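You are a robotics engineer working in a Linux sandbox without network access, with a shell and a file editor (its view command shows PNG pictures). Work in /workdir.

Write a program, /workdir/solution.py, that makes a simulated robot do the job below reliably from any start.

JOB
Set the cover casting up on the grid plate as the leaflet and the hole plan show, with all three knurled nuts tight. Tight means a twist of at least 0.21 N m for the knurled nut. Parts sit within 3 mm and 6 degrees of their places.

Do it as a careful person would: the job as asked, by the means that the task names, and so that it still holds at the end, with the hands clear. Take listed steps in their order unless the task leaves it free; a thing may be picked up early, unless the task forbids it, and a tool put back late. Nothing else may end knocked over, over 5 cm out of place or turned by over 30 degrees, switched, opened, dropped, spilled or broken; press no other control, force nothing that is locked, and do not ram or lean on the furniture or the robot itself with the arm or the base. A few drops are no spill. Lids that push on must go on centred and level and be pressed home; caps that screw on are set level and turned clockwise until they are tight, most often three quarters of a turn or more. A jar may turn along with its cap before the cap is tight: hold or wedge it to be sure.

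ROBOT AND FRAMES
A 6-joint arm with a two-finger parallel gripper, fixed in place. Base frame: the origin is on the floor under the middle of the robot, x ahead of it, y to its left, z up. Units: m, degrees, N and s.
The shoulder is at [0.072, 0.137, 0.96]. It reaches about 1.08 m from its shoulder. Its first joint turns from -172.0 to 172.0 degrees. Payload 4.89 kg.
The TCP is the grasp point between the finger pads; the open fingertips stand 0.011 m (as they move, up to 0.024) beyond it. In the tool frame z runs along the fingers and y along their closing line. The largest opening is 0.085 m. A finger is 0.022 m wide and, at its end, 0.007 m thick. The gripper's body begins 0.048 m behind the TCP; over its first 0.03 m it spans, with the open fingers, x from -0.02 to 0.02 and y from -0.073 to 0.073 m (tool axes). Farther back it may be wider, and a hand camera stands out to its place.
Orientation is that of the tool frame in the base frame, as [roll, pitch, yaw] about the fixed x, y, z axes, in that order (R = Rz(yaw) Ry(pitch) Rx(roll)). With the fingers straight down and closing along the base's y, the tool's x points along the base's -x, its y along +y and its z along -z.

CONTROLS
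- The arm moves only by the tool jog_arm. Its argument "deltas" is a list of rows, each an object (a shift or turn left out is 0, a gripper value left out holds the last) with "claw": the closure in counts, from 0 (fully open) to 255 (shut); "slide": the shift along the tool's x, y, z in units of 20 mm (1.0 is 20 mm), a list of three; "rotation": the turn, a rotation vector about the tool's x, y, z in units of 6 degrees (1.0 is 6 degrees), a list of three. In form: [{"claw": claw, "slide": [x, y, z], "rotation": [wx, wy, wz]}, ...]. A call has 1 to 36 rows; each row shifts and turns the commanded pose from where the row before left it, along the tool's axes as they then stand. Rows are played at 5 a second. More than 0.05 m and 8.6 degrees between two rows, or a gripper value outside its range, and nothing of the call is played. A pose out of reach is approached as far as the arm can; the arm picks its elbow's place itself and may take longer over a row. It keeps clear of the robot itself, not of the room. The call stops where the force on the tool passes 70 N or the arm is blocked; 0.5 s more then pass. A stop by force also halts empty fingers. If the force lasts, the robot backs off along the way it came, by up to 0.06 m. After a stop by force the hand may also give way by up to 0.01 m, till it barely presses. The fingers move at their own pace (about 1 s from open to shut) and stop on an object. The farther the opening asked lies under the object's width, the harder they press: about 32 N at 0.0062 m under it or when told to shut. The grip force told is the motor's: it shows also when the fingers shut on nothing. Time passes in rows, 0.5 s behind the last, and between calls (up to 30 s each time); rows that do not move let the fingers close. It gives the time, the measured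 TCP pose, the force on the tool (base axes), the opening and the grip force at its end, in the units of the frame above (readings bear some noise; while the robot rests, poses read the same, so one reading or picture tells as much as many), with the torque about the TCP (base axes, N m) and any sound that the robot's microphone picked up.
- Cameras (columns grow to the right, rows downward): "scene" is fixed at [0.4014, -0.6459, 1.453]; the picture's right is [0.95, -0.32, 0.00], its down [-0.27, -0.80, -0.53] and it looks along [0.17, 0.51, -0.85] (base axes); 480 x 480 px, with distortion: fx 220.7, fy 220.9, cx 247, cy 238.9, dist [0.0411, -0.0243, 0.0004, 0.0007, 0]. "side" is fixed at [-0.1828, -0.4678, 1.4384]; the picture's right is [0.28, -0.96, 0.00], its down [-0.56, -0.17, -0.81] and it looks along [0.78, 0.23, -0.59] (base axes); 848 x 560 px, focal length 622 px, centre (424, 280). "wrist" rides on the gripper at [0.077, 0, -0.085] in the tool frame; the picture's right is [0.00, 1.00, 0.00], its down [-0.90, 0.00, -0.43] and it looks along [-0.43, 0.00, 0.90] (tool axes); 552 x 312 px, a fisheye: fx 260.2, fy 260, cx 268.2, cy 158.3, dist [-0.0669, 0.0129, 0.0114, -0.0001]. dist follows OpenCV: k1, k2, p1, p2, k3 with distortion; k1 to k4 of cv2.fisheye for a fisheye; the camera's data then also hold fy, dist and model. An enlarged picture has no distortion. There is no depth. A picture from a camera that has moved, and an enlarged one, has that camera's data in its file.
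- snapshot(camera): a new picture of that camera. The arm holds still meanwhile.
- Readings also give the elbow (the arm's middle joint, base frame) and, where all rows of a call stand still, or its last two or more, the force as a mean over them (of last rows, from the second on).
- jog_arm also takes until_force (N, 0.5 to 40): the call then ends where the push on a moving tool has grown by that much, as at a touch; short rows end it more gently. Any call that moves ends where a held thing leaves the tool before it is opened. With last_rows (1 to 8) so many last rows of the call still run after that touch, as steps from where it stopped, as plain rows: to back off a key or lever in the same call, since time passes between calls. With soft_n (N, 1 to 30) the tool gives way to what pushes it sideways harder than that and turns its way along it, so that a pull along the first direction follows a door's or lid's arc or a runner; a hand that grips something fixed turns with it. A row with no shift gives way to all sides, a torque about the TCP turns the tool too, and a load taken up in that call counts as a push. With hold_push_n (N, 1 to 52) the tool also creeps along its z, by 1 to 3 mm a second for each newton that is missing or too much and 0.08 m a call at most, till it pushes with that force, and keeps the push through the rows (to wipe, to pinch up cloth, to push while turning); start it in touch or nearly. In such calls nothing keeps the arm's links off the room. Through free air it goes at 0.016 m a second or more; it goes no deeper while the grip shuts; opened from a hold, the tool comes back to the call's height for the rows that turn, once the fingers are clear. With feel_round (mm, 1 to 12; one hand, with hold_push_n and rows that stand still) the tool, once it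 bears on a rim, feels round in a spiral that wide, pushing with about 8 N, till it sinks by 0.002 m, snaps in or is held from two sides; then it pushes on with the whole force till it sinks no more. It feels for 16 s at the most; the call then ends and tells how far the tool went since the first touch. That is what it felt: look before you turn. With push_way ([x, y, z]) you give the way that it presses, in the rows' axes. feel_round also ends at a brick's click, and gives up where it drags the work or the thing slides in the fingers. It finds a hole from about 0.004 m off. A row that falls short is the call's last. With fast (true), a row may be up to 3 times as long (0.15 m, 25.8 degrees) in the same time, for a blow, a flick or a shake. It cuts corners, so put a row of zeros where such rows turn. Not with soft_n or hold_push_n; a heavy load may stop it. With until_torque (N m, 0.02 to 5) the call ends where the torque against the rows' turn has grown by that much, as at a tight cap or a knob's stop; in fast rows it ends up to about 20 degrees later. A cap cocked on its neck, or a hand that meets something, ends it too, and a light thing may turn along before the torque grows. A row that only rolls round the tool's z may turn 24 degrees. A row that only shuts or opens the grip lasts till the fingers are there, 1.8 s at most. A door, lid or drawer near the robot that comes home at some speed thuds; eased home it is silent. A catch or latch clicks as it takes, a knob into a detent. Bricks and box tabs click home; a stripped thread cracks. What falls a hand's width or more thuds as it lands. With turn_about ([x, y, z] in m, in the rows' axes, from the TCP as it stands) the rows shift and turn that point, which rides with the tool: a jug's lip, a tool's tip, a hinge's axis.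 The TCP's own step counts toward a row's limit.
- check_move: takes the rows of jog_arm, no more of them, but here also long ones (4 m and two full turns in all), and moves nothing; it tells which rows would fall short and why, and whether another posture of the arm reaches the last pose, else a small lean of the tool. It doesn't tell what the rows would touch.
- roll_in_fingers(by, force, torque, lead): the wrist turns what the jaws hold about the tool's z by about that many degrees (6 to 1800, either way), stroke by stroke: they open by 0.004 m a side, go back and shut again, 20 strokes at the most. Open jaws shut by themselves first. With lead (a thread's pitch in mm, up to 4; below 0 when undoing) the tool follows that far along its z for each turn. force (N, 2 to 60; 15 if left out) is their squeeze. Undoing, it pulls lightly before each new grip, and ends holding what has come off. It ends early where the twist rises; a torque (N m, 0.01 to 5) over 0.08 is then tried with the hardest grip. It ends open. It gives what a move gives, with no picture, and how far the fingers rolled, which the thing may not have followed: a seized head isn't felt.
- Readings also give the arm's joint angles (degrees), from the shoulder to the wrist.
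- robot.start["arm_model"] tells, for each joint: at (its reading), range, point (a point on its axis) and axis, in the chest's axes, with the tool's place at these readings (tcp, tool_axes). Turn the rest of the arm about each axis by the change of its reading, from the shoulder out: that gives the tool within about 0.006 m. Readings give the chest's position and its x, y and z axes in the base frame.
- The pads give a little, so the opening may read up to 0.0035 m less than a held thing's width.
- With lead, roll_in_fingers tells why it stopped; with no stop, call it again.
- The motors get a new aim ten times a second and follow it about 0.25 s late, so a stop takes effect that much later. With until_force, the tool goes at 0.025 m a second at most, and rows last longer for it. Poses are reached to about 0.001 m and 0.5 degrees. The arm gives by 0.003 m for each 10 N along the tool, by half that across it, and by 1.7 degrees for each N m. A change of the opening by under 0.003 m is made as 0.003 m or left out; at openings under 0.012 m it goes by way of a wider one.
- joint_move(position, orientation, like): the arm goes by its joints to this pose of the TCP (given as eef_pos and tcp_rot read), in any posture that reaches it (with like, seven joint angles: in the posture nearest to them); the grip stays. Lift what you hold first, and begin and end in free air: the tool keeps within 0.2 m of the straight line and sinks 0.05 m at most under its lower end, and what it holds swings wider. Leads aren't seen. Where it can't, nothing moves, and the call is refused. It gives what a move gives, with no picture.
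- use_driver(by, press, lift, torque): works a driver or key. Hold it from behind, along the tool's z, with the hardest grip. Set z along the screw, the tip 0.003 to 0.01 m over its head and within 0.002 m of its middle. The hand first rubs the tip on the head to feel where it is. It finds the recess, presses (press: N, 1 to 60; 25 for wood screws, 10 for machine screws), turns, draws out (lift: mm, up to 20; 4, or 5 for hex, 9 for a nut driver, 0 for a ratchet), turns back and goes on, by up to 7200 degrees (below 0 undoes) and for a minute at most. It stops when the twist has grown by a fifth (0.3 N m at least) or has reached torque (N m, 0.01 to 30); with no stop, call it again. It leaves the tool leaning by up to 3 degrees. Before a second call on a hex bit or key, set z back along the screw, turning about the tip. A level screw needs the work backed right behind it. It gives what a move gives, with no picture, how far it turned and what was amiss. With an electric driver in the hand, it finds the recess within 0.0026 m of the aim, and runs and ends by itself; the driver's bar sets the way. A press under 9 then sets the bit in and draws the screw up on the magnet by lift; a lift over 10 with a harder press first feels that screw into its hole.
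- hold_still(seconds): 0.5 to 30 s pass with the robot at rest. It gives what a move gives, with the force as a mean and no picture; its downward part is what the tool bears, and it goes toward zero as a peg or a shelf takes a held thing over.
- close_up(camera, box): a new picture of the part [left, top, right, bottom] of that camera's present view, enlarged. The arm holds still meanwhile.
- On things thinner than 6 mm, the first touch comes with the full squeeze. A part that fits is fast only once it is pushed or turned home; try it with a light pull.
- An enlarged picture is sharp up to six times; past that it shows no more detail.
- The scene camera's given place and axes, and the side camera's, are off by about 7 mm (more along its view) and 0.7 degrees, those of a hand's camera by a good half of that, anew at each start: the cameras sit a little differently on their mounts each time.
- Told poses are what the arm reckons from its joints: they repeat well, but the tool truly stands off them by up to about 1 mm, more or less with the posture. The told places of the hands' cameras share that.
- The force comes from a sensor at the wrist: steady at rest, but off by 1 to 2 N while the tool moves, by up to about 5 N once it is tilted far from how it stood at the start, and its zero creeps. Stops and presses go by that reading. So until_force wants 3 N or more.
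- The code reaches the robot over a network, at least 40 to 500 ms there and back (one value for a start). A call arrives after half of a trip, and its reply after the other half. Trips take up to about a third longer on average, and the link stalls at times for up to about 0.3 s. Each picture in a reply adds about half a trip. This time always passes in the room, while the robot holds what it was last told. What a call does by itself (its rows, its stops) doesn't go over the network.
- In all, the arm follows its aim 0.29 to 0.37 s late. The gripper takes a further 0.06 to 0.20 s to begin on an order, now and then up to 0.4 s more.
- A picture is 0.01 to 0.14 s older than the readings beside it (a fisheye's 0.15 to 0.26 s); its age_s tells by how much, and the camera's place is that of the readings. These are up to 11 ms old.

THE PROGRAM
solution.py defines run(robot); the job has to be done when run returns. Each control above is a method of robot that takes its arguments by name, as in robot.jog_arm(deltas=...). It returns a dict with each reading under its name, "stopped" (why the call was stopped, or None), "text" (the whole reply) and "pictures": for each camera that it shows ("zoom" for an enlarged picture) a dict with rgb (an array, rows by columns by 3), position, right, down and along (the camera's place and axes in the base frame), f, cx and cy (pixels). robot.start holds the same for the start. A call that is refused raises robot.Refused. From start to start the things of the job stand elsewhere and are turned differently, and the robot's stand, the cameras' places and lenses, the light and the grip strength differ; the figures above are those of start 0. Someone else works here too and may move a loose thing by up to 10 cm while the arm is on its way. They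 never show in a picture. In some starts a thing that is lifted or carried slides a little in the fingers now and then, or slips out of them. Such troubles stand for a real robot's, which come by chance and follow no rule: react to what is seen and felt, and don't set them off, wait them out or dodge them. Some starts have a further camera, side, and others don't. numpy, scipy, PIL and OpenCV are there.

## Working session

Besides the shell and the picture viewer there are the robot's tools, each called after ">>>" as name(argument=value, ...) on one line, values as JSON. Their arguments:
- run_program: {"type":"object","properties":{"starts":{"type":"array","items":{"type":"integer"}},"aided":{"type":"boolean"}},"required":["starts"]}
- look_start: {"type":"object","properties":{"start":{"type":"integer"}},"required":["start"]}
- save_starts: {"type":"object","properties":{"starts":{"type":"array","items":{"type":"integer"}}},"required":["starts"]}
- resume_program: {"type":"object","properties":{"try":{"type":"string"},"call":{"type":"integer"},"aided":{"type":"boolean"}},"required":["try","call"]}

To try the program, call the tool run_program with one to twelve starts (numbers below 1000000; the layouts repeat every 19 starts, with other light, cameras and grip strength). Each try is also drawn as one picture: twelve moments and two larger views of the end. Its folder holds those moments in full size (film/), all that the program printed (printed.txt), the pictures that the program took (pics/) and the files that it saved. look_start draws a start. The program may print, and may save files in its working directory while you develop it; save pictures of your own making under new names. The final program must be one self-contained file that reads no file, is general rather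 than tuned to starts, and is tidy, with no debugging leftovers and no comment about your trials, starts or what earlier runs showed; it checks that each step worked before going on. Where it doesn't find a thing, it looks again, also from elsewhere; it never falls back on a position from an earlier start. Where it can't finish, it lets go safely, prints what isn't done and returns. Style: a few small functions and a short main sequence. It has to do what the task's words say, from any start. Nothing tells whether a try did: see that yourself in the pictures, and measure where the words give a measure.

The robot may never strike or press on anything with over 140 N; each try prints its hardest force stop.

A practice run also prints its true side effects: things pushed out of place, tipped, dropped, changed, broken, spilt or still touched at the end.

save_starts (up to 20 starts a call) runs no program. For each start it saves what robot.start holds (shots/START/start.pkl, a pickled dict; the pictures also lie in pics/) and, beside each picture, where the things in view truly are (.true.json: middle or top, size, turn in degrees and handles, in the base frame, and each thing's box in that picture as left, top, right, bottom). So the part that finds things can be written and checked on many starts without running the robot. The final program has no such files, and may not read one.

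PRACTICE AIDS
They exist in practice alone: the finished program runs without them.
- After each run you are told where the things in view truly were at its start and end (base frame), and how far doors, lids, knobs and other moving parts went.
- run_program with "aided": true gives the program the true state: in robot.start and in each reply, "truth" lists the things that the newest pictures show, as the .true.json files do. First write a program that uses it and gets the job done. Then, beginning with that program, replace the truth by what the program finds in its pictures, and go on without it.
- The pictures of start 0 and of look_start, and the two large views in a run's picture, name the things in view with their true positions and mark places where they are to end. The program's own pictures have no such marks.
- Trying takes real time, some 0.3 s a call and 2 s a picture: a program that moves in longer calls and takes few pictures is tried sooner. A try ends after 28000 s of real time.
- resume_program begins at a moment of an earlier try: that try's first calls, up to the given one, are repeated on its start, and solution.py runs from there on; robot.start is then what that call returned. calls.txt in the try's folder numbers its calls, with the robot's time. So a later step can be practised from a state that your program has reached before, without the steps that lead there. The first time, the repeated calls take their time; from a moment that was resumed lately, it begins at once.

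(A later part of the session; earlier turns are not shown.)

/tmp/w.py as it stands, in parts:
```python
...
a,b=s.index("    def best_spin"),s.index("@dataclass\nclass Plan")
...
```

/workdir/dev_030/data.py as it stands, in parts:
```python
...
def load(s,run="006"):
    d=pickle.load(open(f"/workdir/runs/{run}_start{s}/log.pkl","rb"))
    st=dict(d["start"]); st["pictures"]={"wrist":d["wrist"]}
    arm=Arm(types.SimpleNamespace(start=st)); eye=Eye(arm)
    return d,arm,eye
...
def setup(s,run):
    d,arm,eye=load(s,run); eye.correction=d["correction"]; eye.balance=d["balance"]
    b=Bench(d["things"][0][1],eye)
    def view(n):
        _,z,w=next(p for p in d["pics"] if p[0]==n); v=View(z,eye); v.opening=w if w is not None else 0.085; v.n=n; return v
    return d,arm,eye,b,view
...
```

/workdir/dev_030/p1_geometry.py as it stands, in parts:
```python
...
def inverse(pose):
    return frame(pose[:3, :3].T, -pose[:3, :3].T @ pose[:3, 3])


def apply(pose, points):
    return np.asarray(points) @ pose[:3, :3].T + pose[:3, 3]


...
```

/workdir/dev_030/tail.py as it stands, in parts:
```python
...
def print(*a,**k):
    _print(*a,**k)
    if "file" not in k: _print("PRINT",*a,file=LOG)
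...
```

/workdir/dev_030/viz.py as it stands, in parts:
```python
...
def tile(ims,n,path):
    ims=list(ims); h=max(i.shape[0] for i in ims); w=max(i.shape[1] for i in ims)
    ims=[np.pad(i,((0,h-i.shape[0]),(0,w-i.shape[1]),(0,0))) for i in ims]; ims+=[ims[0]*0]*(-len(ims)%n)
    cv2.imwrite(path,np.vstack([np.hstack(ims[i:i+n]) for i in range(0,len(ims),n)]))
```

>>> run_program(starts=[40,41,42,43,44,45,47,48,49,51], aided=true)

```text
start 40: the program ran to its end; ended at 1346 s after 436 calls; force stops 0; side effects: none; picture: runs/031_start40/film.png
truly, at the start (base frame, m): rest button middle [0.857, -0.169, 0.756], turned 101.0 degrees; rest button middle [0.621, -0.029, 0.756], turned -44.0 degrees; rest button middle [0.469, -0.239, 0.756], turned 52.0 degrees; bullet dowel middle [0.826, -0.257, 0.763], turned 117.0 degrees; bullet dowel middle [0.763, 0.007, 0.763], turned 132.0 degrees; heel post middle [0.652, -0.145, 0.764], turned 79.0 degrees; heel post middle [0.572, -0.139, 0.764], turned 112.0 degrees; heel post middle [0.745, -0.171, 0.764], turned 132.0 degrees; probe ball post middle [0.776, -0.199, 0.766], turned -9.0 degrees; cover casting middle [0.478, -0.547, 0.756], turned -110.0 degrees; strap clamp middle [0.108, -0.553, 0.746], turned -141.0 degrees; thick washer middle [0.255, -0.46, 0.755], turned -135.0 degrees; strap clamp middle [0.386, -0.417, 0.746], turned -46.0 degrees; thick washer middle [0.291, -0.494, 0.755], turned -138.0 degrees; strap clamp middle [0.428, -0.683, 0.746], turned -9.0 degrees; thick washer middle [0.325, -0.53, 0.755], turned -135.0 degrees
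truly, at the end (base frame, m): rest button middle [0.605, -0.322, 0.766], turned 70.0 degrees; rest button middle [0.576, -0.237, 0.766], turned -14.0 degrees; rest button middle [0.52, -0.293, 0.766], turned -8.0 degrees; bullet dowel middle [0.633, -0.293, 0.773], turned 102.0 degrees; bullet dowel middle [0.548, -0.321, 0.773], turned 148.0 degrees; heel post middle [0.661, -0.378, 0.774], turned 19.0 degrees; heel post middle [0.633, -0.18, 0.774], turned 172.0 degrees; heel post middle [0.463, -0.35, 0.774], turned 58.0 degrees; probe ball post middle [0.776, -0.199, 0.766], turned -9.0 degrees; cover casting middle [0.576, -0.294, 0.798], turned -135.0 degrees; strap clamp middle [0.606, -0.207, 0.798], turned 45.0 degrees; thick washer middle [0.605, -0.208, 0.808], turned -45.0 degrees; strap clamp middle [0.635, -0.352, 0.798], turned -45.0 degrees; thick washer middle [0.491, -0.322, 0.808], turned -87.0 degrees; strap clamp middle [0.491, -0.323, 0.798], turned -135.0 degrees; thick washer middle [0.57, -0.245, 0.8], turned -54.0 degrees
casting at D2: TEST DROP at row 11/14
washer at B1: TEST DROP at row 19/21
washer at F1: TEST DROP at row 8/15
washer at D4: no washer was found
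washer at D4: no washer was found
washer at D4: no washer was found
washer at D4: no washer was found
washer at D4: no washer was found
washer at D4: the washer is not where it was
Stopped: washer at D4 did not work out. Not done: washer at D4

start 41: the program ran to its end; ended at 1186 s after 425 calls; force stops 0; side effects: none; picture: runs/031_start41/film.png
truly, at the start (base frame, m): rest button middle [0.792, -0.288, 0.75], turned 45.0 degrees; rest button middle [0.935, -0.207, 0.756], turned -30.0 degrees; rest button middle [0.854, -0.322, 0.756], turned -117.0 degrees; bullet dowel middle [0.975, -0.152, 0.763], turned 125.0 degrees; bullet dowel middle [0.765, -0.394, 0.763], turned -111.0 degrees; heel post middle [0.633, -0.161, 0.764], turned 8.0 degrees; heel post middle [0.92, -0.249, 0.764], turned -163.0 degrees; heel post middle [0.665, -0.082, 0.764], turned -49.0 degrees; probe ball post middle [0.863, -0.25, 0.766], turned -51.0 degrees; cover casting middle [0.503, -0.605, 0.756], turned 102.0 degrees; strap clamp middle [0.444, -0.33, 0.746], turned -91.0 degrees; thick washer middle [0.29, -0.495, 0.755], turned -135.0 degrees; strap clamp middle [0.42, -0.452, 0.746], turned 0.0 degrees; thick washer middle [0.325, -0.53, 0.755], turned -135.0 degrees; strap clamp middle [0.507, -0.235, 0.746], turned 153.0 degrees; thick washer middle [0.361, -0.566, 0.755], turned -135.0 degrees
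truly, at the end (base frame, m): rest button middle [0.64, -0.357, 0.766], turned -153.0 degrees; rest button middle [0.555, -0.329, 0.766], turned -90.0 degrees; rest button middle [0.612, -0.272, 0.766], turned -72.0 degrees; bullet dowel middle [0.669, -0.329, 0.773], turned 94.0 degrees; bullet dowel middle [0.584, -0.357, 0.773], turned -111.0 degrees; heel post middle [0.668, -0.215, 0.774], turned 69.0 degrees; heel post middle [0.697, -0.413, 0.774], turned -179.0 degrees; heel post middle [0.499, -0.385, 0.774], turned -154.0 degrees; probe ball post middle [0.863, -0.25, 0.766], turned -51.0 degrees; cover casting middle [0.612, -0.329, 0.798], turned -135.0 degrees; strap clamp middle [0.641, -0.243, 0.798], turned 45.0 degrees; thick washer middle [0.527, -0.357, 0.808], turned 136.0 degrees; strap clamp middle [0.526, -0.358, 0.798], turned -135.0 degrees; thick washer middle [0.647, -0.472, 0.765], turned -91.0 degrees; strap clamp middle [0.67, -0.387, 0.798], turned -45.0 degrees; thick washer middle [0.64, -0.244, 0.808], turned -56.0 degrees
casting at D2: TEST DROP at row 11/19
washer at B1: TEST DROP at row 16/21
washer at F1: TEST DROP at row 11/15
washer at D4: TEST DROP at row 12/13
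washer at D4: the washer could not be brought to hand
washer at D4: no washer was found
washer at D4: no washer was found
washer at D4: no washer was found
washer at D4: no washer was found
Stopped: washer at D4 did not work out. Not done: washer at D4

start 42: the program ran to its end; ended at 1125 s after 412 calls; force stops 0; side effects: none; picture: runs/031_start42/film.png
truly, at the start (base frame, m): rest button middle [0.981, -0.163, 0.756], turned 29.0 degrees; rest button middle [0.632, -0.061, 0.756], turned -160.0 degrees; rest button middle [0.725, -0.009, 0.756], turned -151.0 degrees; bullet dowel middle [0.717, -0.077, 0.763], turned 160.0 degrees; bullet dowel middle [0.853, -0.293, 0.763], turned 98.0 degrees; heel post middle [0.695, -0.159, 0.764], turned 20.0 degrees; heel post middle [0.925, -0.23, 0.764], turned 33.0 degrees; heel post middle [0.904, 0.004, 0.764], turned -10.0 degrees; probe ball post middle [0.556, -0.272, 0.766], turned -31.0 degrees; cover casting middle [0.535, -0.586, 0.756], turned 31.0 degrees; strap clamp middle [0.407, -0.438, 0.746], turned 41.0 degrees; thick washer middle [0.29, -0.495, 0.755], turned -135.0 degrees; strap clamp middle [0.262, -0.636, 0.746], turned 54.0 degrees; thick washer middle [0.325, -0.53, 0.755], turned -135.0 degrees; strap clamp middle [0.447, -0.489, 0.746], turned -146.0 degrees; thick washer middle [0.361, -0.566, 0.755], turned -135.0 degrees
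truly, at the end (base frame, m): rest button middle [0.64, -0.357, 0.766], turned -1.0 degrees; rest button middle [0.555, -0.328, 0.766], turned 110.0 degrees; rest button middle [0.612, -0.272, 0.766], turned -120.0 degrees; bullet dowel middle [0.584, -0.358, 0.774], turned 128.0 degrees; bullet dowel middle [0.668, -0.329, 0.773], turned 83.0 degrees; heel post middle [0.669, -0.215, 0.774], turned 79.0 degrees; heel post middle [0.697, -0.414, 0.774], turned 108.0 degrees; heel post middle [0.499, -0.386, 0.774], turned -114.0 degrees; probe ball post middle [0.556, -0.272, 0.766], turned -31.0 degrees; cover casting middle [0.612, -0.33, 0.798], turned -135.0 degrees; strap clamp middle [0.526, -0.358, 0.798], turned -135.0 degrees; thick washer middle [0.527, -0.357, 0.808], turned -68.0 degrees; strap clamp middle [0.642, -0.243, 0.798], turned 45.0 degrees; thick washer middle [0.641, -0.244, 0.808], turned -45.0 degrees; strap clamp middle [0.67, -0.387, 0.798], turned -45.0 degrees; thick washer middle [0.574, -0.319, 0.795], turned -66.0 degrees
casting at D2: TEST DROP at row 24/28
washer at B1: TEST DROP at row 16/21
washer at F1: TEST DROP at row 7/15
washer at D4: no washer was found
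washer at D4: no washer was found
washer at D4: no washer was found
washer at D4: no washer was found
washer at D4: no washer was found
washer at D4: no washer was found
Stopped: washer at D4 did not work out. Not done: washer at D4

start 43: the program ran to its end; ended at 1163 s after 414 calls; force stops 0; side effects: none; picture: runs/031_start43/film.png
truly, at the start (base frame, m): rest button middle [0.851, 0.04, 0.756], turned -105.0 degrees; rest button middle [0.686, 0.002, 0.756], turned 120.0 degrees; rest button middle [0.872, -0.083, 0.756], turned -166.0 degrees; bullet dowel middle [0.767, -0.217, 0.763], turned -33.0 degrees; bullet dowel middle [0.626, 0.032, 0.763], turned -167.0 degrees; heel post middle [0.619, -0.082, 0.764], turned -120.0 degrees; heel post middle [0.545, -0.056, 0.764], turned -74.0 degrees; heel post middle [0.838, -0.247, 0.764], turned -10.0 degrees; probe ball post middle [0.429, -0.228, 0.766], turned -115.0 degrees; cover casting middle [0.391, -0.578, 0.756], turned -40.0 degrees; strap clamp middle [0.3, -0.348, 0.746], turned 9.0 degrees; thick washer middle [0.219, -0.424, 0.755], turned -135.0 degrees; strap clamp middle [0.155, -0.498, 0.746], turned -45.0 degrees; thick washer middle [0.255, -0.46, 0.755], turned -135.0 degrees; strap clamp middle [0.373, -0.405, 0.746], turned -145.0 degrees; thick washer middle [0.29, -0.495, 0.755], turned -135.0 degrees
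truly, at the end (base frame, m): rest button middle [0.542, -0.201, 0.766], turned -90.0 degrees; rest button middle [0.569, -0.286, 0.766], turned 90.0 degrees; rest button middle [0.484, -0.258, 0.766], turned 105.0 degrees; bullet dowel middle [0.598, -0.258, 0.773], turned -49.0 degrees; bullet dowel middle [0.513, -0.286, 0.774], turned 162.0 degrees; heel post middle [0.428, -0.315, 0.774], turned 135.0 degrees; heel post middle [0.626, -0.343, 0.774], turned -89.0 degrees; heel post middle [0.597, -0.144, 0.774], turned 49.0 degrees; probe ball post middle [0.429, -0.228, 0.766], turned -115.0 degrees; cover casting middle [0.542, -0.258, 0.798], turned -135.0 degrees; strap clamp middle [0.454, -0.288, 0.798], turned -135.0 degrees; thick washer middle [0.456, -0.287, 0.808], turned 112.0 degrees; strap clamp middle [0.571, -0.171, 0.798], turned 45.0 degrees; thick washer middle [0.57, -0.173, 0.808], turned -45.0 degrees; strap clamp middle [0.599, -0.316, 0.798], turned -45.0 degrees; thick washer middle [0.537, -0.211, 0.8], turned -74.0 degrees
casting at D2: TEST DROP at row 16/18
washer at B1: TEST DROP at row 19/21
washer at F1: TEST DROP at row 11/15
washer at D4: no washer was found
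washer at D4: no washer was found
washer at D4: no washer was found
washer at D4: no washer was found
washer at D4: no washer was found
washer at D4: the washer is not where it was
Stopped: washer at D4 did not work out. Not done: washer at D4

start 44: the program ran to its end; ended at 953 s after 376 calls; force stops 0; side effects: none; picture: runs/031_start44/film.png
truly, at the start (base frame, m): rest button middle [0.691, -0.272, 0.756], turned 70.0 degrees; rest button middle [0.729, -0.222, 0.756], turned -48.0 degrees; rest button middle [1.102, -0.063, 0.756], turned -64.0 degrees; bullet dowel middle [1.048, -0.331, 0.763], turned -116.0 degrees; bullet dowel middle [1.048, -0.223, 0.763], turned -177.0 degrees; heel post middle [0.83, -0.068, 0.764], turned 155.0 degrees; heel post middle [0.906, 0.02, 0.764], turned -56.0 degrees; heel post middle [0.825, -0.144, 0.764], turned 49.0 degrees; probe ball post middle [0.597, -0.283, 0.766], turned -154.0 degrees; cover casting middle [0.669, -0.591, 0.756], turned 6.0 degrees; strap clamp middle [0.519, -0.34, 0.746], turned -136.0 degrees; thick washer middle [0.431, -0.495, 0.755], turned -135.0 degrees; strap clamp middle [0.404, -0.659, 0.746], turned -26.0 degrees; thick washer middle [0.467, -0.53, 0.755], turned -135.0 degrees; strap clamp middle [0.513, -0.726, 0.746], turned 72.0 degrees; thick washer middle [0.502, -0.566, 0.755], turned -135.0 degrees
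truly, at the end (base frame, m): rest button middle [0.696, -0.329, 0.766], turned 129.0 degrees; rest button middle [0.753, -0.272, 0.766], turned -3.0 degrees; rest button middle [0.781, -0.357, 0.766], turned -94.0 degrees; bullet dowel middle [0.81, -0.329, 0.773], turned 139.0 degrees; bullet dowel middle [0.725, -0.357, 0.773], turned 32.0 degrees; heel post middle [0.81, -0.216, 0.774], turned -161.0 degrees; heel post middle [0.838, -0.414, 0.774], turned -72.0 degrees; heel post middle [0.64, -0.385, 0.774], turned 94.0 degrees; probe ball post middle [0.597, -0.283, 0.766], turned -154.0 degrees; cover casting middle [0.754, -0.329, 0.798], turned -135.0 degrees; strap clamp middle [0.668, -0.359, 0.798], turned -135.0 degrees; thick washer middle [0.809, -0.385, 0.808], turned 1.0 degrees; strap clamp middle [0.811, -0.388, 0.798], turned -45.0 degrees; thick washer middle [0.782, -0.244, 0.808], turned -45.0 degrees; strap clamp middle [0.783, -0.242, 0.798], turned 45.0 degrees; thick washer middle [0.669, -0.357, 0.808], turned 92.0 degrees
casting at D2: TEST DROP at row 20/21
washer at B1: TEST DROP at row 18/21
washer at F1: TEST DROP at row 7/15
washer at D4: TEST DROP at row 13/16
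The casting is set up and its three nuts are tight.

start 45: the program ran to its end; ended at 1250 s after 440 calls; force stops 0; side effects: fx washer2 on the floor; picture: runs/031_start45/film.png
truly, at the start (base frame, m): rest button middle [0.58, -0.179, 0.756], turned -168.0 degrees; rest button middle [0.482, -0.208, 0.756], turned 146.0 degrees; rest button middle [0.61, -0.138, 0.756], turned 22.0 degrees; bullet dowel middle [0.887, -0.244, 0.763], turned -91.0 degrees; bullet dowel middle [0.739, 0.05, 0.763], turned -108.0 degrees; heel post middle [0.765, -0.358, 0.764], turned 3.0 degrees; heel post middle [0.798, -0.472, 0.764], turned -149.0 degrees; heel post middle [0.653, -0.182, 0.764], turned 114.0 degrees; probe ball post middle [0.732, -0.417, 0.766], turned -31.0 degrees; cover casting middle [0.297, -0.749, 0.756], turned -5.0 degrees; strap clamp middle [0.375, -0.309, 0.746], turned 67.0 degrees; thick washer middle [0.219, -0.495, 0.755], turned -135.0 degrees; strap clamp middle [0.21, -0.63, 0.746], turned 168.0 degrees; thick washer middle [0.255, -0.53, 0.755], turned -135.0 degrees; strap clamp middle [0.466, -0.608, 0.746], turned -79.0 degrees; thick washer middle [0.29, -0.566, 0.755], turned -135.0 degrees
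truly, at the end (base frame, m): rest button middle [0.569, -0.357, 0.766], turned -168.0 degrees; rest button middle [0.54, -0.272, 0.766], turned -151.0 degrees; rest button middle [0.484, -0.329, 0.766], turned -54.0 degrees; bullet dowel middle [0.598, -0.329, 0.774], turned -106.0 degrees; bullet dowel middle [0.513, -0.358, 0.774], turned -152.0 degrees; heel post middle [0.428, -0.385, 0.774], turned -86.0 degrees; heel post middle [0.626, -0.414, 0.774], turned 121.0 degrees; heel post middle [0.598, -0.216, 0.774], turned 173.0 degrees; probe ball post middle [0.732, -0.417, 0.766], turned -31.0 degrees; cover casting middle [0.542, -0.33, 0.798], turned -135.0 degrees; strap clamp middle [0.456, -0.358, 0.798], turned -135.0 degrees; thick washer middle [0.457, -0.357, 0.808], turned 141.0 degrees; strap clamp middle [0.599, -0.387, 0.798], turned -45.0 degrees; thick washer middle [0.57, -0.244, 0.808], turned -45.0 degrees; strap clamp middle [0.571, -0.243, 0.798], turned 45.0 degrees; thick washer middle [0.743, 0.008, 0.003], turned 112.0 degrees
casting at D2: TEST DROP at row 18/23
washer at B1: TEST DROP at row 18/21
washer at B1: the washer is not where it was
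washer at F1: TEST DROP at row 10/15
washer at D4: no washer was found
washer at D4: no washer was found
washer at D4: no washer was found
washer at D4: no washer was found
washer at D4: no washer was found
washer at D4: no washer was found
Stopped: washer at D4 did not work out. Not done: washer at D4

start 47: the program ran to its end; ended at 1122 s after 414 calls; force stops 0; side effects: none; picture: runs/031_start47/film.png
truly, at the start (base frame, m): rest button middle [0.828, -0.015, 0.756], turned 123.0 degrees; rest button middle [0.781, -0.208, 0.756], turned 40.0 degrees; rest button middle [0.663, 0.07, 0.756], turned 165.0 degrees; bullet dowel middle [0.663, -0.39, 0.763], turned 157.0 degrees; bullet dowel middle [0.482, -0.091, 0.763], turned 11.0 degrees; heel post middle [0.683, -0.335, 0.764], turned -58.0 degrees; heel post middle [0.709, -0.228, 0.764], turned -113.0 degrees; heel post middle [0.89, -0.141, 0.764], turned 61.0 degrees; probe ball post middle [0.535, -0.064, 0.766], turned -132.0 degrees; cover casting middle [0.379, -0.545, 0.756], turned -49.0 degrees; strap clamp middle [0.234, -0.374, 0.746], turned 21.0 degrees; thick washer middle [0.184, -0.46, 0.755], turned -135.0 degrees; strap clamp middle [0.305, -0.42, 0.746], turned -147.0 degrees; thick washer middle [0.219, -0.495, 0.755], turned -135.0 degrees; strap clamp middle [0.335, -0.274, 0.746], turned 9.0 degrees; thick washer middle [0.255, -0.53, 0.755], turned -135.0 degrees
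truly, at the end (base frame, m): rest button middle [0.449, -0.294, 0.766], turned 32.0 degrees; rest button middle [0.506, -0.237, 0.766], turned 87.0 degrees; rest button middle [0.534, -0.322, 0.766], turned 120.0 degrees; bullet dowel middle [0.478, -0.322, 0.773], turned 156.0 degrees; bullet dowel middle [0.562, -0.294, 0.773], turned -3.0 degrees; heel post middle [0.591, -0.378, 0.774], turned -58.0 degrees; heel post middle [0.562, -0.18, 0.774], turned -52.0 degrees; heel post middle [0.393, -0.35, 0.774], turned -45.0 degrees; probe ball post middle [0.535, -0.064, 0.766], turned -132.0 degrees; cover casting middle [0.506, -0.293, 0.798], turned -135.0 degrees; strap clamp middle [0.563, -0.351, 0.798], turned -45.0 degrees; thick washer middle [0.42, -0.322, 0.808], turned -124.0 degrees; strap clamp middle [0.536, -0.208, 0.798], turned 45.0 degrees; thick washer middle [0.535, -0.208, 0.808], turned -45.0 degrees; strap clamp middle [0.419, -0.323, 0.798], turned -135.0 degrees; thick washer middle [0.47, -0.282, 0.795], turned -66.0 degrees
casting at D2: TEST DROP at row 10/15
washer at B1: TEST DROP at row 17/21
washer at F1: TEST DROP at row 11/15
washer at D4: no washer was found
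washer at D4: no washer was found
washer at D4: no washer was found
washer at D4: no washer was found
washer at D4: no washer was found
washer at D4: the washer is not where it was
Stopped: washer at D4 did not work out. Not done: washer at D4

start 48: the program ran to its end; ended at 1168 s after 450 calls; force stops 0; side effects: fx washer2 on the floor; picture: runs/031_start48/film.png
truly, at the start (base frame, m): rest button middle [0.989, -0.141, 0.756], turned -88.0 degrees; rest button middle [0.801, -0.233, 0.756], turned -70.0 degrees; rest button middle [0.878, -0.331, 0.756], turned -30.0 degrees; bullet dowel middle [0.853, 0.009, 0.763], turned 65.0 degrees; bullet dowel middle [0.896, -0.017, 0.763], turned 53.0 degrees; heel post middle [0.841, -0.266, 0.764], turned -149.0 degrees; heel post middle [0.632, -0.175, 0.764], turned 143.0 degrees; heel post middle [0.51, -0.262, 0.764], turned 107.0 degrees; probe ball post middle [0.764, -0.404, 0.766], turned 105.0 degrees; cover casting middle [0.47, -0.648, 0.756], turned 150.0 degrees; strap clamp middle [0.396, -0.385, 0.746], turned -120.0 degrees; thick washer middle [0.29, -0.495, 0.755], turned -135.0 degrees; strap clamp middle [0.44, -0.487, 0.746], turned 34.0 degrees; thick washer middle [0.325, -0.53, 0.755], turned -135.0 degrees; strap clamp middle [0.202, -0.494, 0.746], turned -134.0 degrees; thick washer middle [0.361, -0.566, 0.755], turned -135.0 degrees
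truly, at the end (base frame, m): rest button middle [0.555, -0.329, 0.766], turned -178.0 degrees; rest button middle [0.64, -0.357, 0.766], turned -87.0 degrees; rest button middle [0.612, -0.272, 0.766], turned 15.0 degrees; bullet dowel middle [0.584, -0.357, 0.773], turned 4.0 degrees; bullet dowel middle [0.669, -0.329, 0.773], turned 23.0 degrees; heel post middle [0.697, -0.414, 0.774], turned -150.0 degrees; heel post middle [0.668, -0.216, 0.774], turned -157.0 degrees; heel post middle [0.498, -0.385, 0.774], turned 32.0 degrees; probe ball post middle [0.764, -0.404, 0.766], turned 105.0 degrees; cover casting middle [0.612, -0.328, 0.798], turned -135.0 degrees; strap clamp middle [0.526, -0.358, 0.798], turned -135.0 degrees; thick washer middle [0.527, -0.358, 0.808], turned -112.0 degrees; strap clamp middle [0.67, -0.387, 0.798], turned -45.0 degrees; thick washer middle [0.64, -0.244, 0.808], turned -45.0 degrees; strap clamp middle [0.642, -0.242, 0.798], turned 45.0 degrees; thick washer middle [0.864, 2.886, 0.011], turned 85.0 degrees
casting at D2: TEST DROP at row 15/17
washer at B1: TEST DROP at row 14/21
washer at B1: the fingers did not get round it
washer at F1: TEST DROP at row 7/15
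washer at D4: TEST DROP at row 5/11
washer at D4: no washer was found
washer at D4: a move fell short
washer at D4: no washer was found
washer at D4: no washer was found
washer at D4: no washer was found
Stopped: washer at D4 did not work out. Not done: washer at D4

start 49: the program ran to its end; ended at 1392 s after 483 calls; force stops 0; side effects: none; picture: runs/031_start49/film.png
truly, at the start (base frame, m): rest button middle [0.937, -0.219, 0.756], turned -43.0 degrees; rest button middle [0.668, -0.118, 0.756], turned 17.0 degrees; rest button middle [0.893, -0.24, 0.756], turned 112.0 degrees; bullet dowel middle [0.784, 0.059, 0.763], turned 69.0 degrees; bullet dowel middle [0.697, -0.084, 0.763], turned -92.0 degrees; heel post middle [0.965, -0.261, 0.764], turned 14.0 degrees; heel post middle [0.999, -0.197, 0.764], turned 60.0 degrees; heel post middle [0.872, -0.379, 0.764], turned 122.0 degrees; probe ball post middle [0.83, 0.033, 0.766], turned 177.0 degrees; cover casting middle [0.582, -0.483, 0.756], turned -17.0 degrees; strap clamp middle [0.494, -0.242, 0.746], turned 29.0 degrees; thick washer middle [0.36, -0.424, 0.755], turned -132.0 degrees; strap clamp middle [0.304, -0.399, 0.746], turned 24.0 degrees; thick washer middle [0.396, -0.46, 0.755], turned -135.0 degrees; strap clamp middle [0.53, -0.595, 0.746], turned -35.0 degrees; thick washer middle [0.431, -0.495, 0.755], turned -135.0 degrees
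truly, at the end (base frame, m): rest button middle [0.626, -0.258, 0.766], turned -118.0 degrees; rest button middle [0.683, -0.201, 0.766], turned 32.0 degrees; rest button middle [0.711, -0.286, 0.766], turned 37.0 degrees; bullet dowel middle [0.654, -0.286, 0.773], turned 30.0 degrees; bullet dowel middle [0.739, -0.258, 0.773], turned -120.0 degrees; heel post middle [0.569, -0.315, 0.774], turned 42.0 degrees; heel post middle [0.767, -0.343, 0.774], turned 150.0 degrees; heel post middle [0.739, -0.145, 0.774], turned 62.0 degrees; probe ball post middle [0.83, 0.033, 0.766], turned 177.0 degrees; cover casting middle [0.682, -0.258, 0.798], turned -134.0 degrees; strap clamp middle [0.74, -0.316, 0.798], turned -45.0 degrees; thick washer middle [0.597, -0.287, 0.808], turned -171.0 degrees; strap clamp middle [0.712, -0.172, 0.798], turned 44.0 degrees; thick washer middle [0.71, -0.173, 0.808], turned -46.0 degrees; strap clamp middle [0.596, -0.288, 0.798], turned -137.0 degrees; thick washer middle [0.739, -0.315, 0.808], turned 112.0 degrees
casting at D2: TEST DROP at row 17/18
washer at B1: TEST DROP at row 15/21
washer at B1: the fingers did not get round it
washer at B1: the washer is not where it was
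washer at F1: it slipped from the fingers
washer at F1: TEST DROP at row 34/37
washer at D4: it slipped from the fingers
washer at D4: TEST DROP at row 5/10
washer at D4: the fingers did not get round it
washer at D4: stopped in row 3: the held thing left the tool; the commanded pose is now the measured one
washer at D4: the washer is not where it was
The casting is set up and its three nuts are tight.

start 51: the program ran to its end; ended at 1273 s after 389 calls; force stops 0; side effects: none; picture: runs/031_start51/film.png
truly, at the start (base frame, m): rest button middle [0.837, 0.334, 0.756], turned -1.0 degrees; rest button middle [0.637, -0.093, 0.756], turned 114.0 degrees; rest button middle [0.709, 0.296, 0.756], turned -78.0 degrees; bullet dowel middle [0.798, 0.33, 0.763], turned -177.0 degrees; bullet dowel middle [0.716, 0.388, 0.763], turned -171.0 degrees; heel post middle [0.57, 0.119, 0.764], turned -92.0 degrees; heel post middle [0.881, 0.159, 0.764], turned 46.0 degrees; heel post middle [0.71, 0.104, 0.764], turned -117.0 degrees; probe ball post middle [0.602, -0.033, 0.766], turned 38.0 degrees; cover casting middle [0.828, -0.342, 0.756], turned -120.0 degrees; strap clamp middle [0.591, -0.329, 0.746], turned 127.0 degrees; thick washer middle [0.605, -0.445, 0.755], turned -90.0 degrees; strap clamp middle [0.698, -0.33, 0.746], turned 122.0 degrees; thick washer middle [0.655, -0.445, 0.755], turned -90.0 degrees; strap clamp middle [0.738, -0.574, 0.746], turned -87.0 degrees; thick washer middle [0.705, -0.445, 0.755], turned -90.0 degrees
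truly, at the end (base frame, m): 
casting at D2: TEST DROP at row 8/14
washer at B1: TEST DROP at row 12/20
washer at B1: the washer is not where it was
washer at B1: the washer is not where it was
washer at B1: the washer is not where it was
washer at B1: the washer is not where it was
washer at B1: the washer is not where it was
Stopped: washer at B1 did not work out. Not done: washer at B1, washer at F1, washer at D4
```

```bash
cd /workdir/runs; for s in 40 41 42 43 44 45 47 48 49 51; do echo "== $s"; grep -E "^EDGES|^pick washer" 031_start$s/log.txt | sed -E 's/array//g; s/np\.float64//g; s/ +/ /g; s/EDGES //; s/truth.*//' | cut -c1-70 | tr '\n' '|'; echo; done
cd /workdir/dev; cat > t_31.py <<'E'
import sys,time,os
exec(open("/workdir/dev/data.py").read())
ims=[]
for s in (40,41,42,43,47,51):
    d,arm,eye,b,view=setup(s,"031"); E=pickle.load(open(f"../runs/031_start{s}/edge.pkl","rb")); e=E[-2]
    print(s,len(E),[(np.round(apply(inverse(b.plate),t["centre"])*1000).tolist(),t["tilt"]) for t in e["truth"]])
    v=view(e["views"][-2]); ims.append(np.ascontiguousarray(v.raw[...,::-1]))
tile(ims,3,"../v/a.jpg")
E
python3 t_31.py
```

```text
== 40
casting 223s found (([60., -6., 39.]), 19) |pick washer at [345. -50. -7.] cost 1.2 lean 0/0|washer 412s found None |pick washer at [ 345. -150. -7.] cost 1.3 lean 0/0|pick washer at [ 344. -100. -7.] cost 1.3 lean 0/0|washer 425s found None |pick washer at [ 239. -115. -12.] cost 2.8 lean 2/0|pick washer at [ -0. 160. -10.] cost 14.2 lean 35/55|pick washer at [ -0. -160. -18.] cost 3.7 lean 0/0|washer 375s found None |washer 253s found None |washer 325s found None |washer 266s found None |washer 175s found (([ -26., -102., 8.]), 79) |pick washer at [ -26. -102. 8.] cost 6.8 lean 41/38|
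== 41
casting 218s found (([131., 18., 15.]), 1) |pick washer at [345. -50. -7.] cost 1.2 lean 0/0|washer 407s found (([ 33., -69., 38.]), 21) |pick washer at [ 33. -69. 38.] cost 3.7 lean 21/0|pick washer at [ 345. -100. -7.] cost 1.3 lean 0/0|pick washer at [ 345. -150. -7.] cost 1.3 lean 0/0|pick washer at [164. -50. -19.] cost 3.6 lean 0/0|washer 399s found (([76., 87., 2.]), 163) |washer 264s found None |washer 284s found None |washer 70s found None |washer 66s found None |
== 42
casting 227s found (([32., -6., 40.]), 19) |pick washer at [345. -50. -6.] cost 1.2 lean 0/0|washer 422s found None |pick washer at [ 345. -100. -6.] cost 1.2 lean 0/0|pick washer at [ 345. -150. -6.] cost 1.3 lean 0/0|washer 426s found None |pick washer at [ 237. -119. -18.] cost 4.7 lean 0/0|washer 371s found None |washer 271s found None |washer 325s found None |washer 280s found None |washer 271s found None |
== 43
casting 229s found (([39., -8., 40.]), 22) |pick washer at [345. -50. -7.] cost 1.2 lean 0/0|washer 428s found None |pick washer at [ 345. -100. -7.] cost 1.3 lean 0/0|pick washer at [ 345. -150. -7.] cost 1.3 lean 0/0|washer 425s found None |pick washer at [163. -99. -19.] cost 4.0 lean 0/0|washer 368s found None |washer 279s found None |washer 329s found None |washer 281s found None |washer 276s found (([ -28., -102., 5.]), 79) |pick washer at [ -28. -102. 5.] cost 10.2 lean 34/45|
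== 44
casting 212s found (([ 6., -48., 37.]), 24) |pick washer at [345. -50. -7.] cost 1.1 lean 0/0|washer 364s found (([-15., -77., 33.]), 1) |pick washer at [-15. -77. 33.] cost 12.7 lean 26/25|pick washer at [ 345. -100. -7.] cost 1.1 lean 0/0|pick washer at [ 345. -150. -7.] cost 1.2 lean 0/0|pick washer at [ -1. -160. -19.] cost 3.7 lean 0/0|pick washer at [ 263. -122. -19.] cost 3.8 lean 0/0|washer 422s found (([68., 3., 3.]), 2) |pick washer at [68. 3. 3.] cost 10.5 lean 55/55|pick washer at [ 0. -160. -19.] cost 3.2 lean 0/0|
== 45
casting 214s found (([119., -5., 15.]), 1) |pick washer at [345. -50. -7.] cost 1.3 lean 0/0|washer 378s found (([-13., -81., 33.]), 2) |pick washer at [ -32. -120. 33.] cost 1.1 lean 2/0|washer 382s found None |pick washer at [ 346. -100. -7.] cost 1.3 lean 0/0|pick washer at [ 345. -150. -7.] cost 1.3 lean 0/0|washer 379s found None |pick washer at [ 189. -108. -19.] cost 4.9 lean 0/0|washer 301s found None |washer 272s found None |washer 312s found None |washer 194s found None |washer 70s found None |
== 47
casting 229s found (([111., -7., 16.]), 1) |pick washer at [345. -50. -7.] cost 1.3 lean 0/0|washer 423s found None |pick washer at [ 345. -100. -7.] cost 1.3 lean 0/0|pick washer at [ 345. -150. -7.] cost 1.3 lean 0/0|washer 428s found None |pick washer at [ 196. -114. -19.] cost 4.1 lean 0/0|washer 375s found None |washer 271s found None |washer 326s found None |washer 279s found None |washer 262s found (([ -27., -102., 6.]), 78) |pick washer at [ -27. -102. 6.] cost 8.1 lean 23/55|
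== 48
casting 225s found (([64., 4., 35.]), 20) |pick washer at [345. -50. -7.] cost 1.2 lean 0/0|washer 422s found (([85., 12., 3.]), 4) |pick washer at [85. 12. 3.] cost 9.6 lean 34/38|pick washer at [85. 12. 3.] cost 8.9 lean 25/25|pick washer at [ 345. -100. -7.] cost 1.2 lean 0/0|pick washer at [ 345. -150. -7.] cost 1.3 lean 0/0|washer 408s found (([113., -47., 3.]), 4) |pick washer at [113. -47. 3.] cost 14.1 lean 56/55|pick washer at [ 223. -108. -19.] cost 3.6 lean 0/0|pick washer at [ -0. -160. -19.] cost 3.1 lean 0/0|washer 375s found None |pick washer at [ 554. -183. -11.] cost 13.6 lean 57/50|washer 302s found None |washer 275s found None |washer 288s found None |
== 49
casting 216s found (([ 5., -46., 45.]), 13) |pick washer at [345. -50. -6.] cost 1.1 lean 0/0|washer 409s found (([ 32., -60., 37.]), 14) |pick washer at [ 32. -60. 37.] cost 8.6 lean 25/38|washer 238s found (([ 25., -61., 33.]), 1) |pick washer at [ 19. -105. 33.] cost 3.6 lean 1/0|pick washer at [ 345. -100. -6.] cost 1.1 lean 0/0|pick washer at [ 345. -151. -6.] cost 1.2 lean 0/0|pick washer at [ 344. -151. -6.] cost 2.1 lean 0/0|washer 328s found (([101., -86., 45.]), 2) |pick washer at [101. -86. 45.] cost 5.1 lean 2/0|pick washer at [ 19. -131. -19.] cost 4.0 lean 0/0|pick washer at [ 20. -132. -18.] cost 6.3 lean 0/0|washer 251s found (([ 15., -79., 33.]), 1) |pick washer at [ 15. -79. 33.] cost 11.6 lean 44/45|washer 270s found (([ 9., -75., 33.]), 1) |pick washer at [ 5. -119. 33.] cost 0.6 lean 1/0|pick washer at [ -27. -188. -18.] cost 3.4 lean 0/0|
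== 51
casting 209s found (([133., 23., 16.]), 2) |pick washer at [344. -50. -7.] cost 1.3 lean 0/0|washer 345s found (([115., -64., 15.]), 90) |pick washer at [115. -19. 15.] cost 0.7 lean 3/0|washer 373s found (([114., -60., 4.]), 8) |pick washer at [157. -52. 4.] cost 3.6 lean 5/0|washer 396s found (([113., -60., 3.]), 6) |pick washer at [157. -66. 3.] cost 3.0 lean 4/0|washer 286s found (([114., -60., 3.]), 9) |pick washer at [154. -41. 3.] cost 6.5 lean 20/25|washer 292s found (([114., -59., 3.]), 7) |pick washer at [157. -70. 3.] cost 8.3 lean 6/0|
40 8 [([-80.0, -80.0, 45.0], 0), ([81.0, -80.0, 45.0], 180), ([-29.0, -79.0, 37.0], 21)]
41 7 [([79.0, -79.0, 45.0], 0), ([76.0, 87.0, 2.0], 180), ([-80.0, -79.0, 45.0], 0)]
42 8 [([82.0, -80.0, 45.0], 180), ([-79.0, -79.0, 45.0], 0), ([22.0, -74.0, 32.0], 0)]
43 8 [([80.0, -80.0, 46.0], 180), ([-82.0, -80.0, 46.0], 0), ([-31.0, -77.0, 38.0], 21)]
47 8 [([80.0, -80.0, 45.0], 0), ([-82.0, -80.0, 45.0], 0), ([16.0, -73.0, 32.0], 0)]
51 6 [([344.0, -148.0, -8.0], 0), ([344.0, -98.0, -7.0], 0), ([113.0, -58.0, 3.0], 180)]
```

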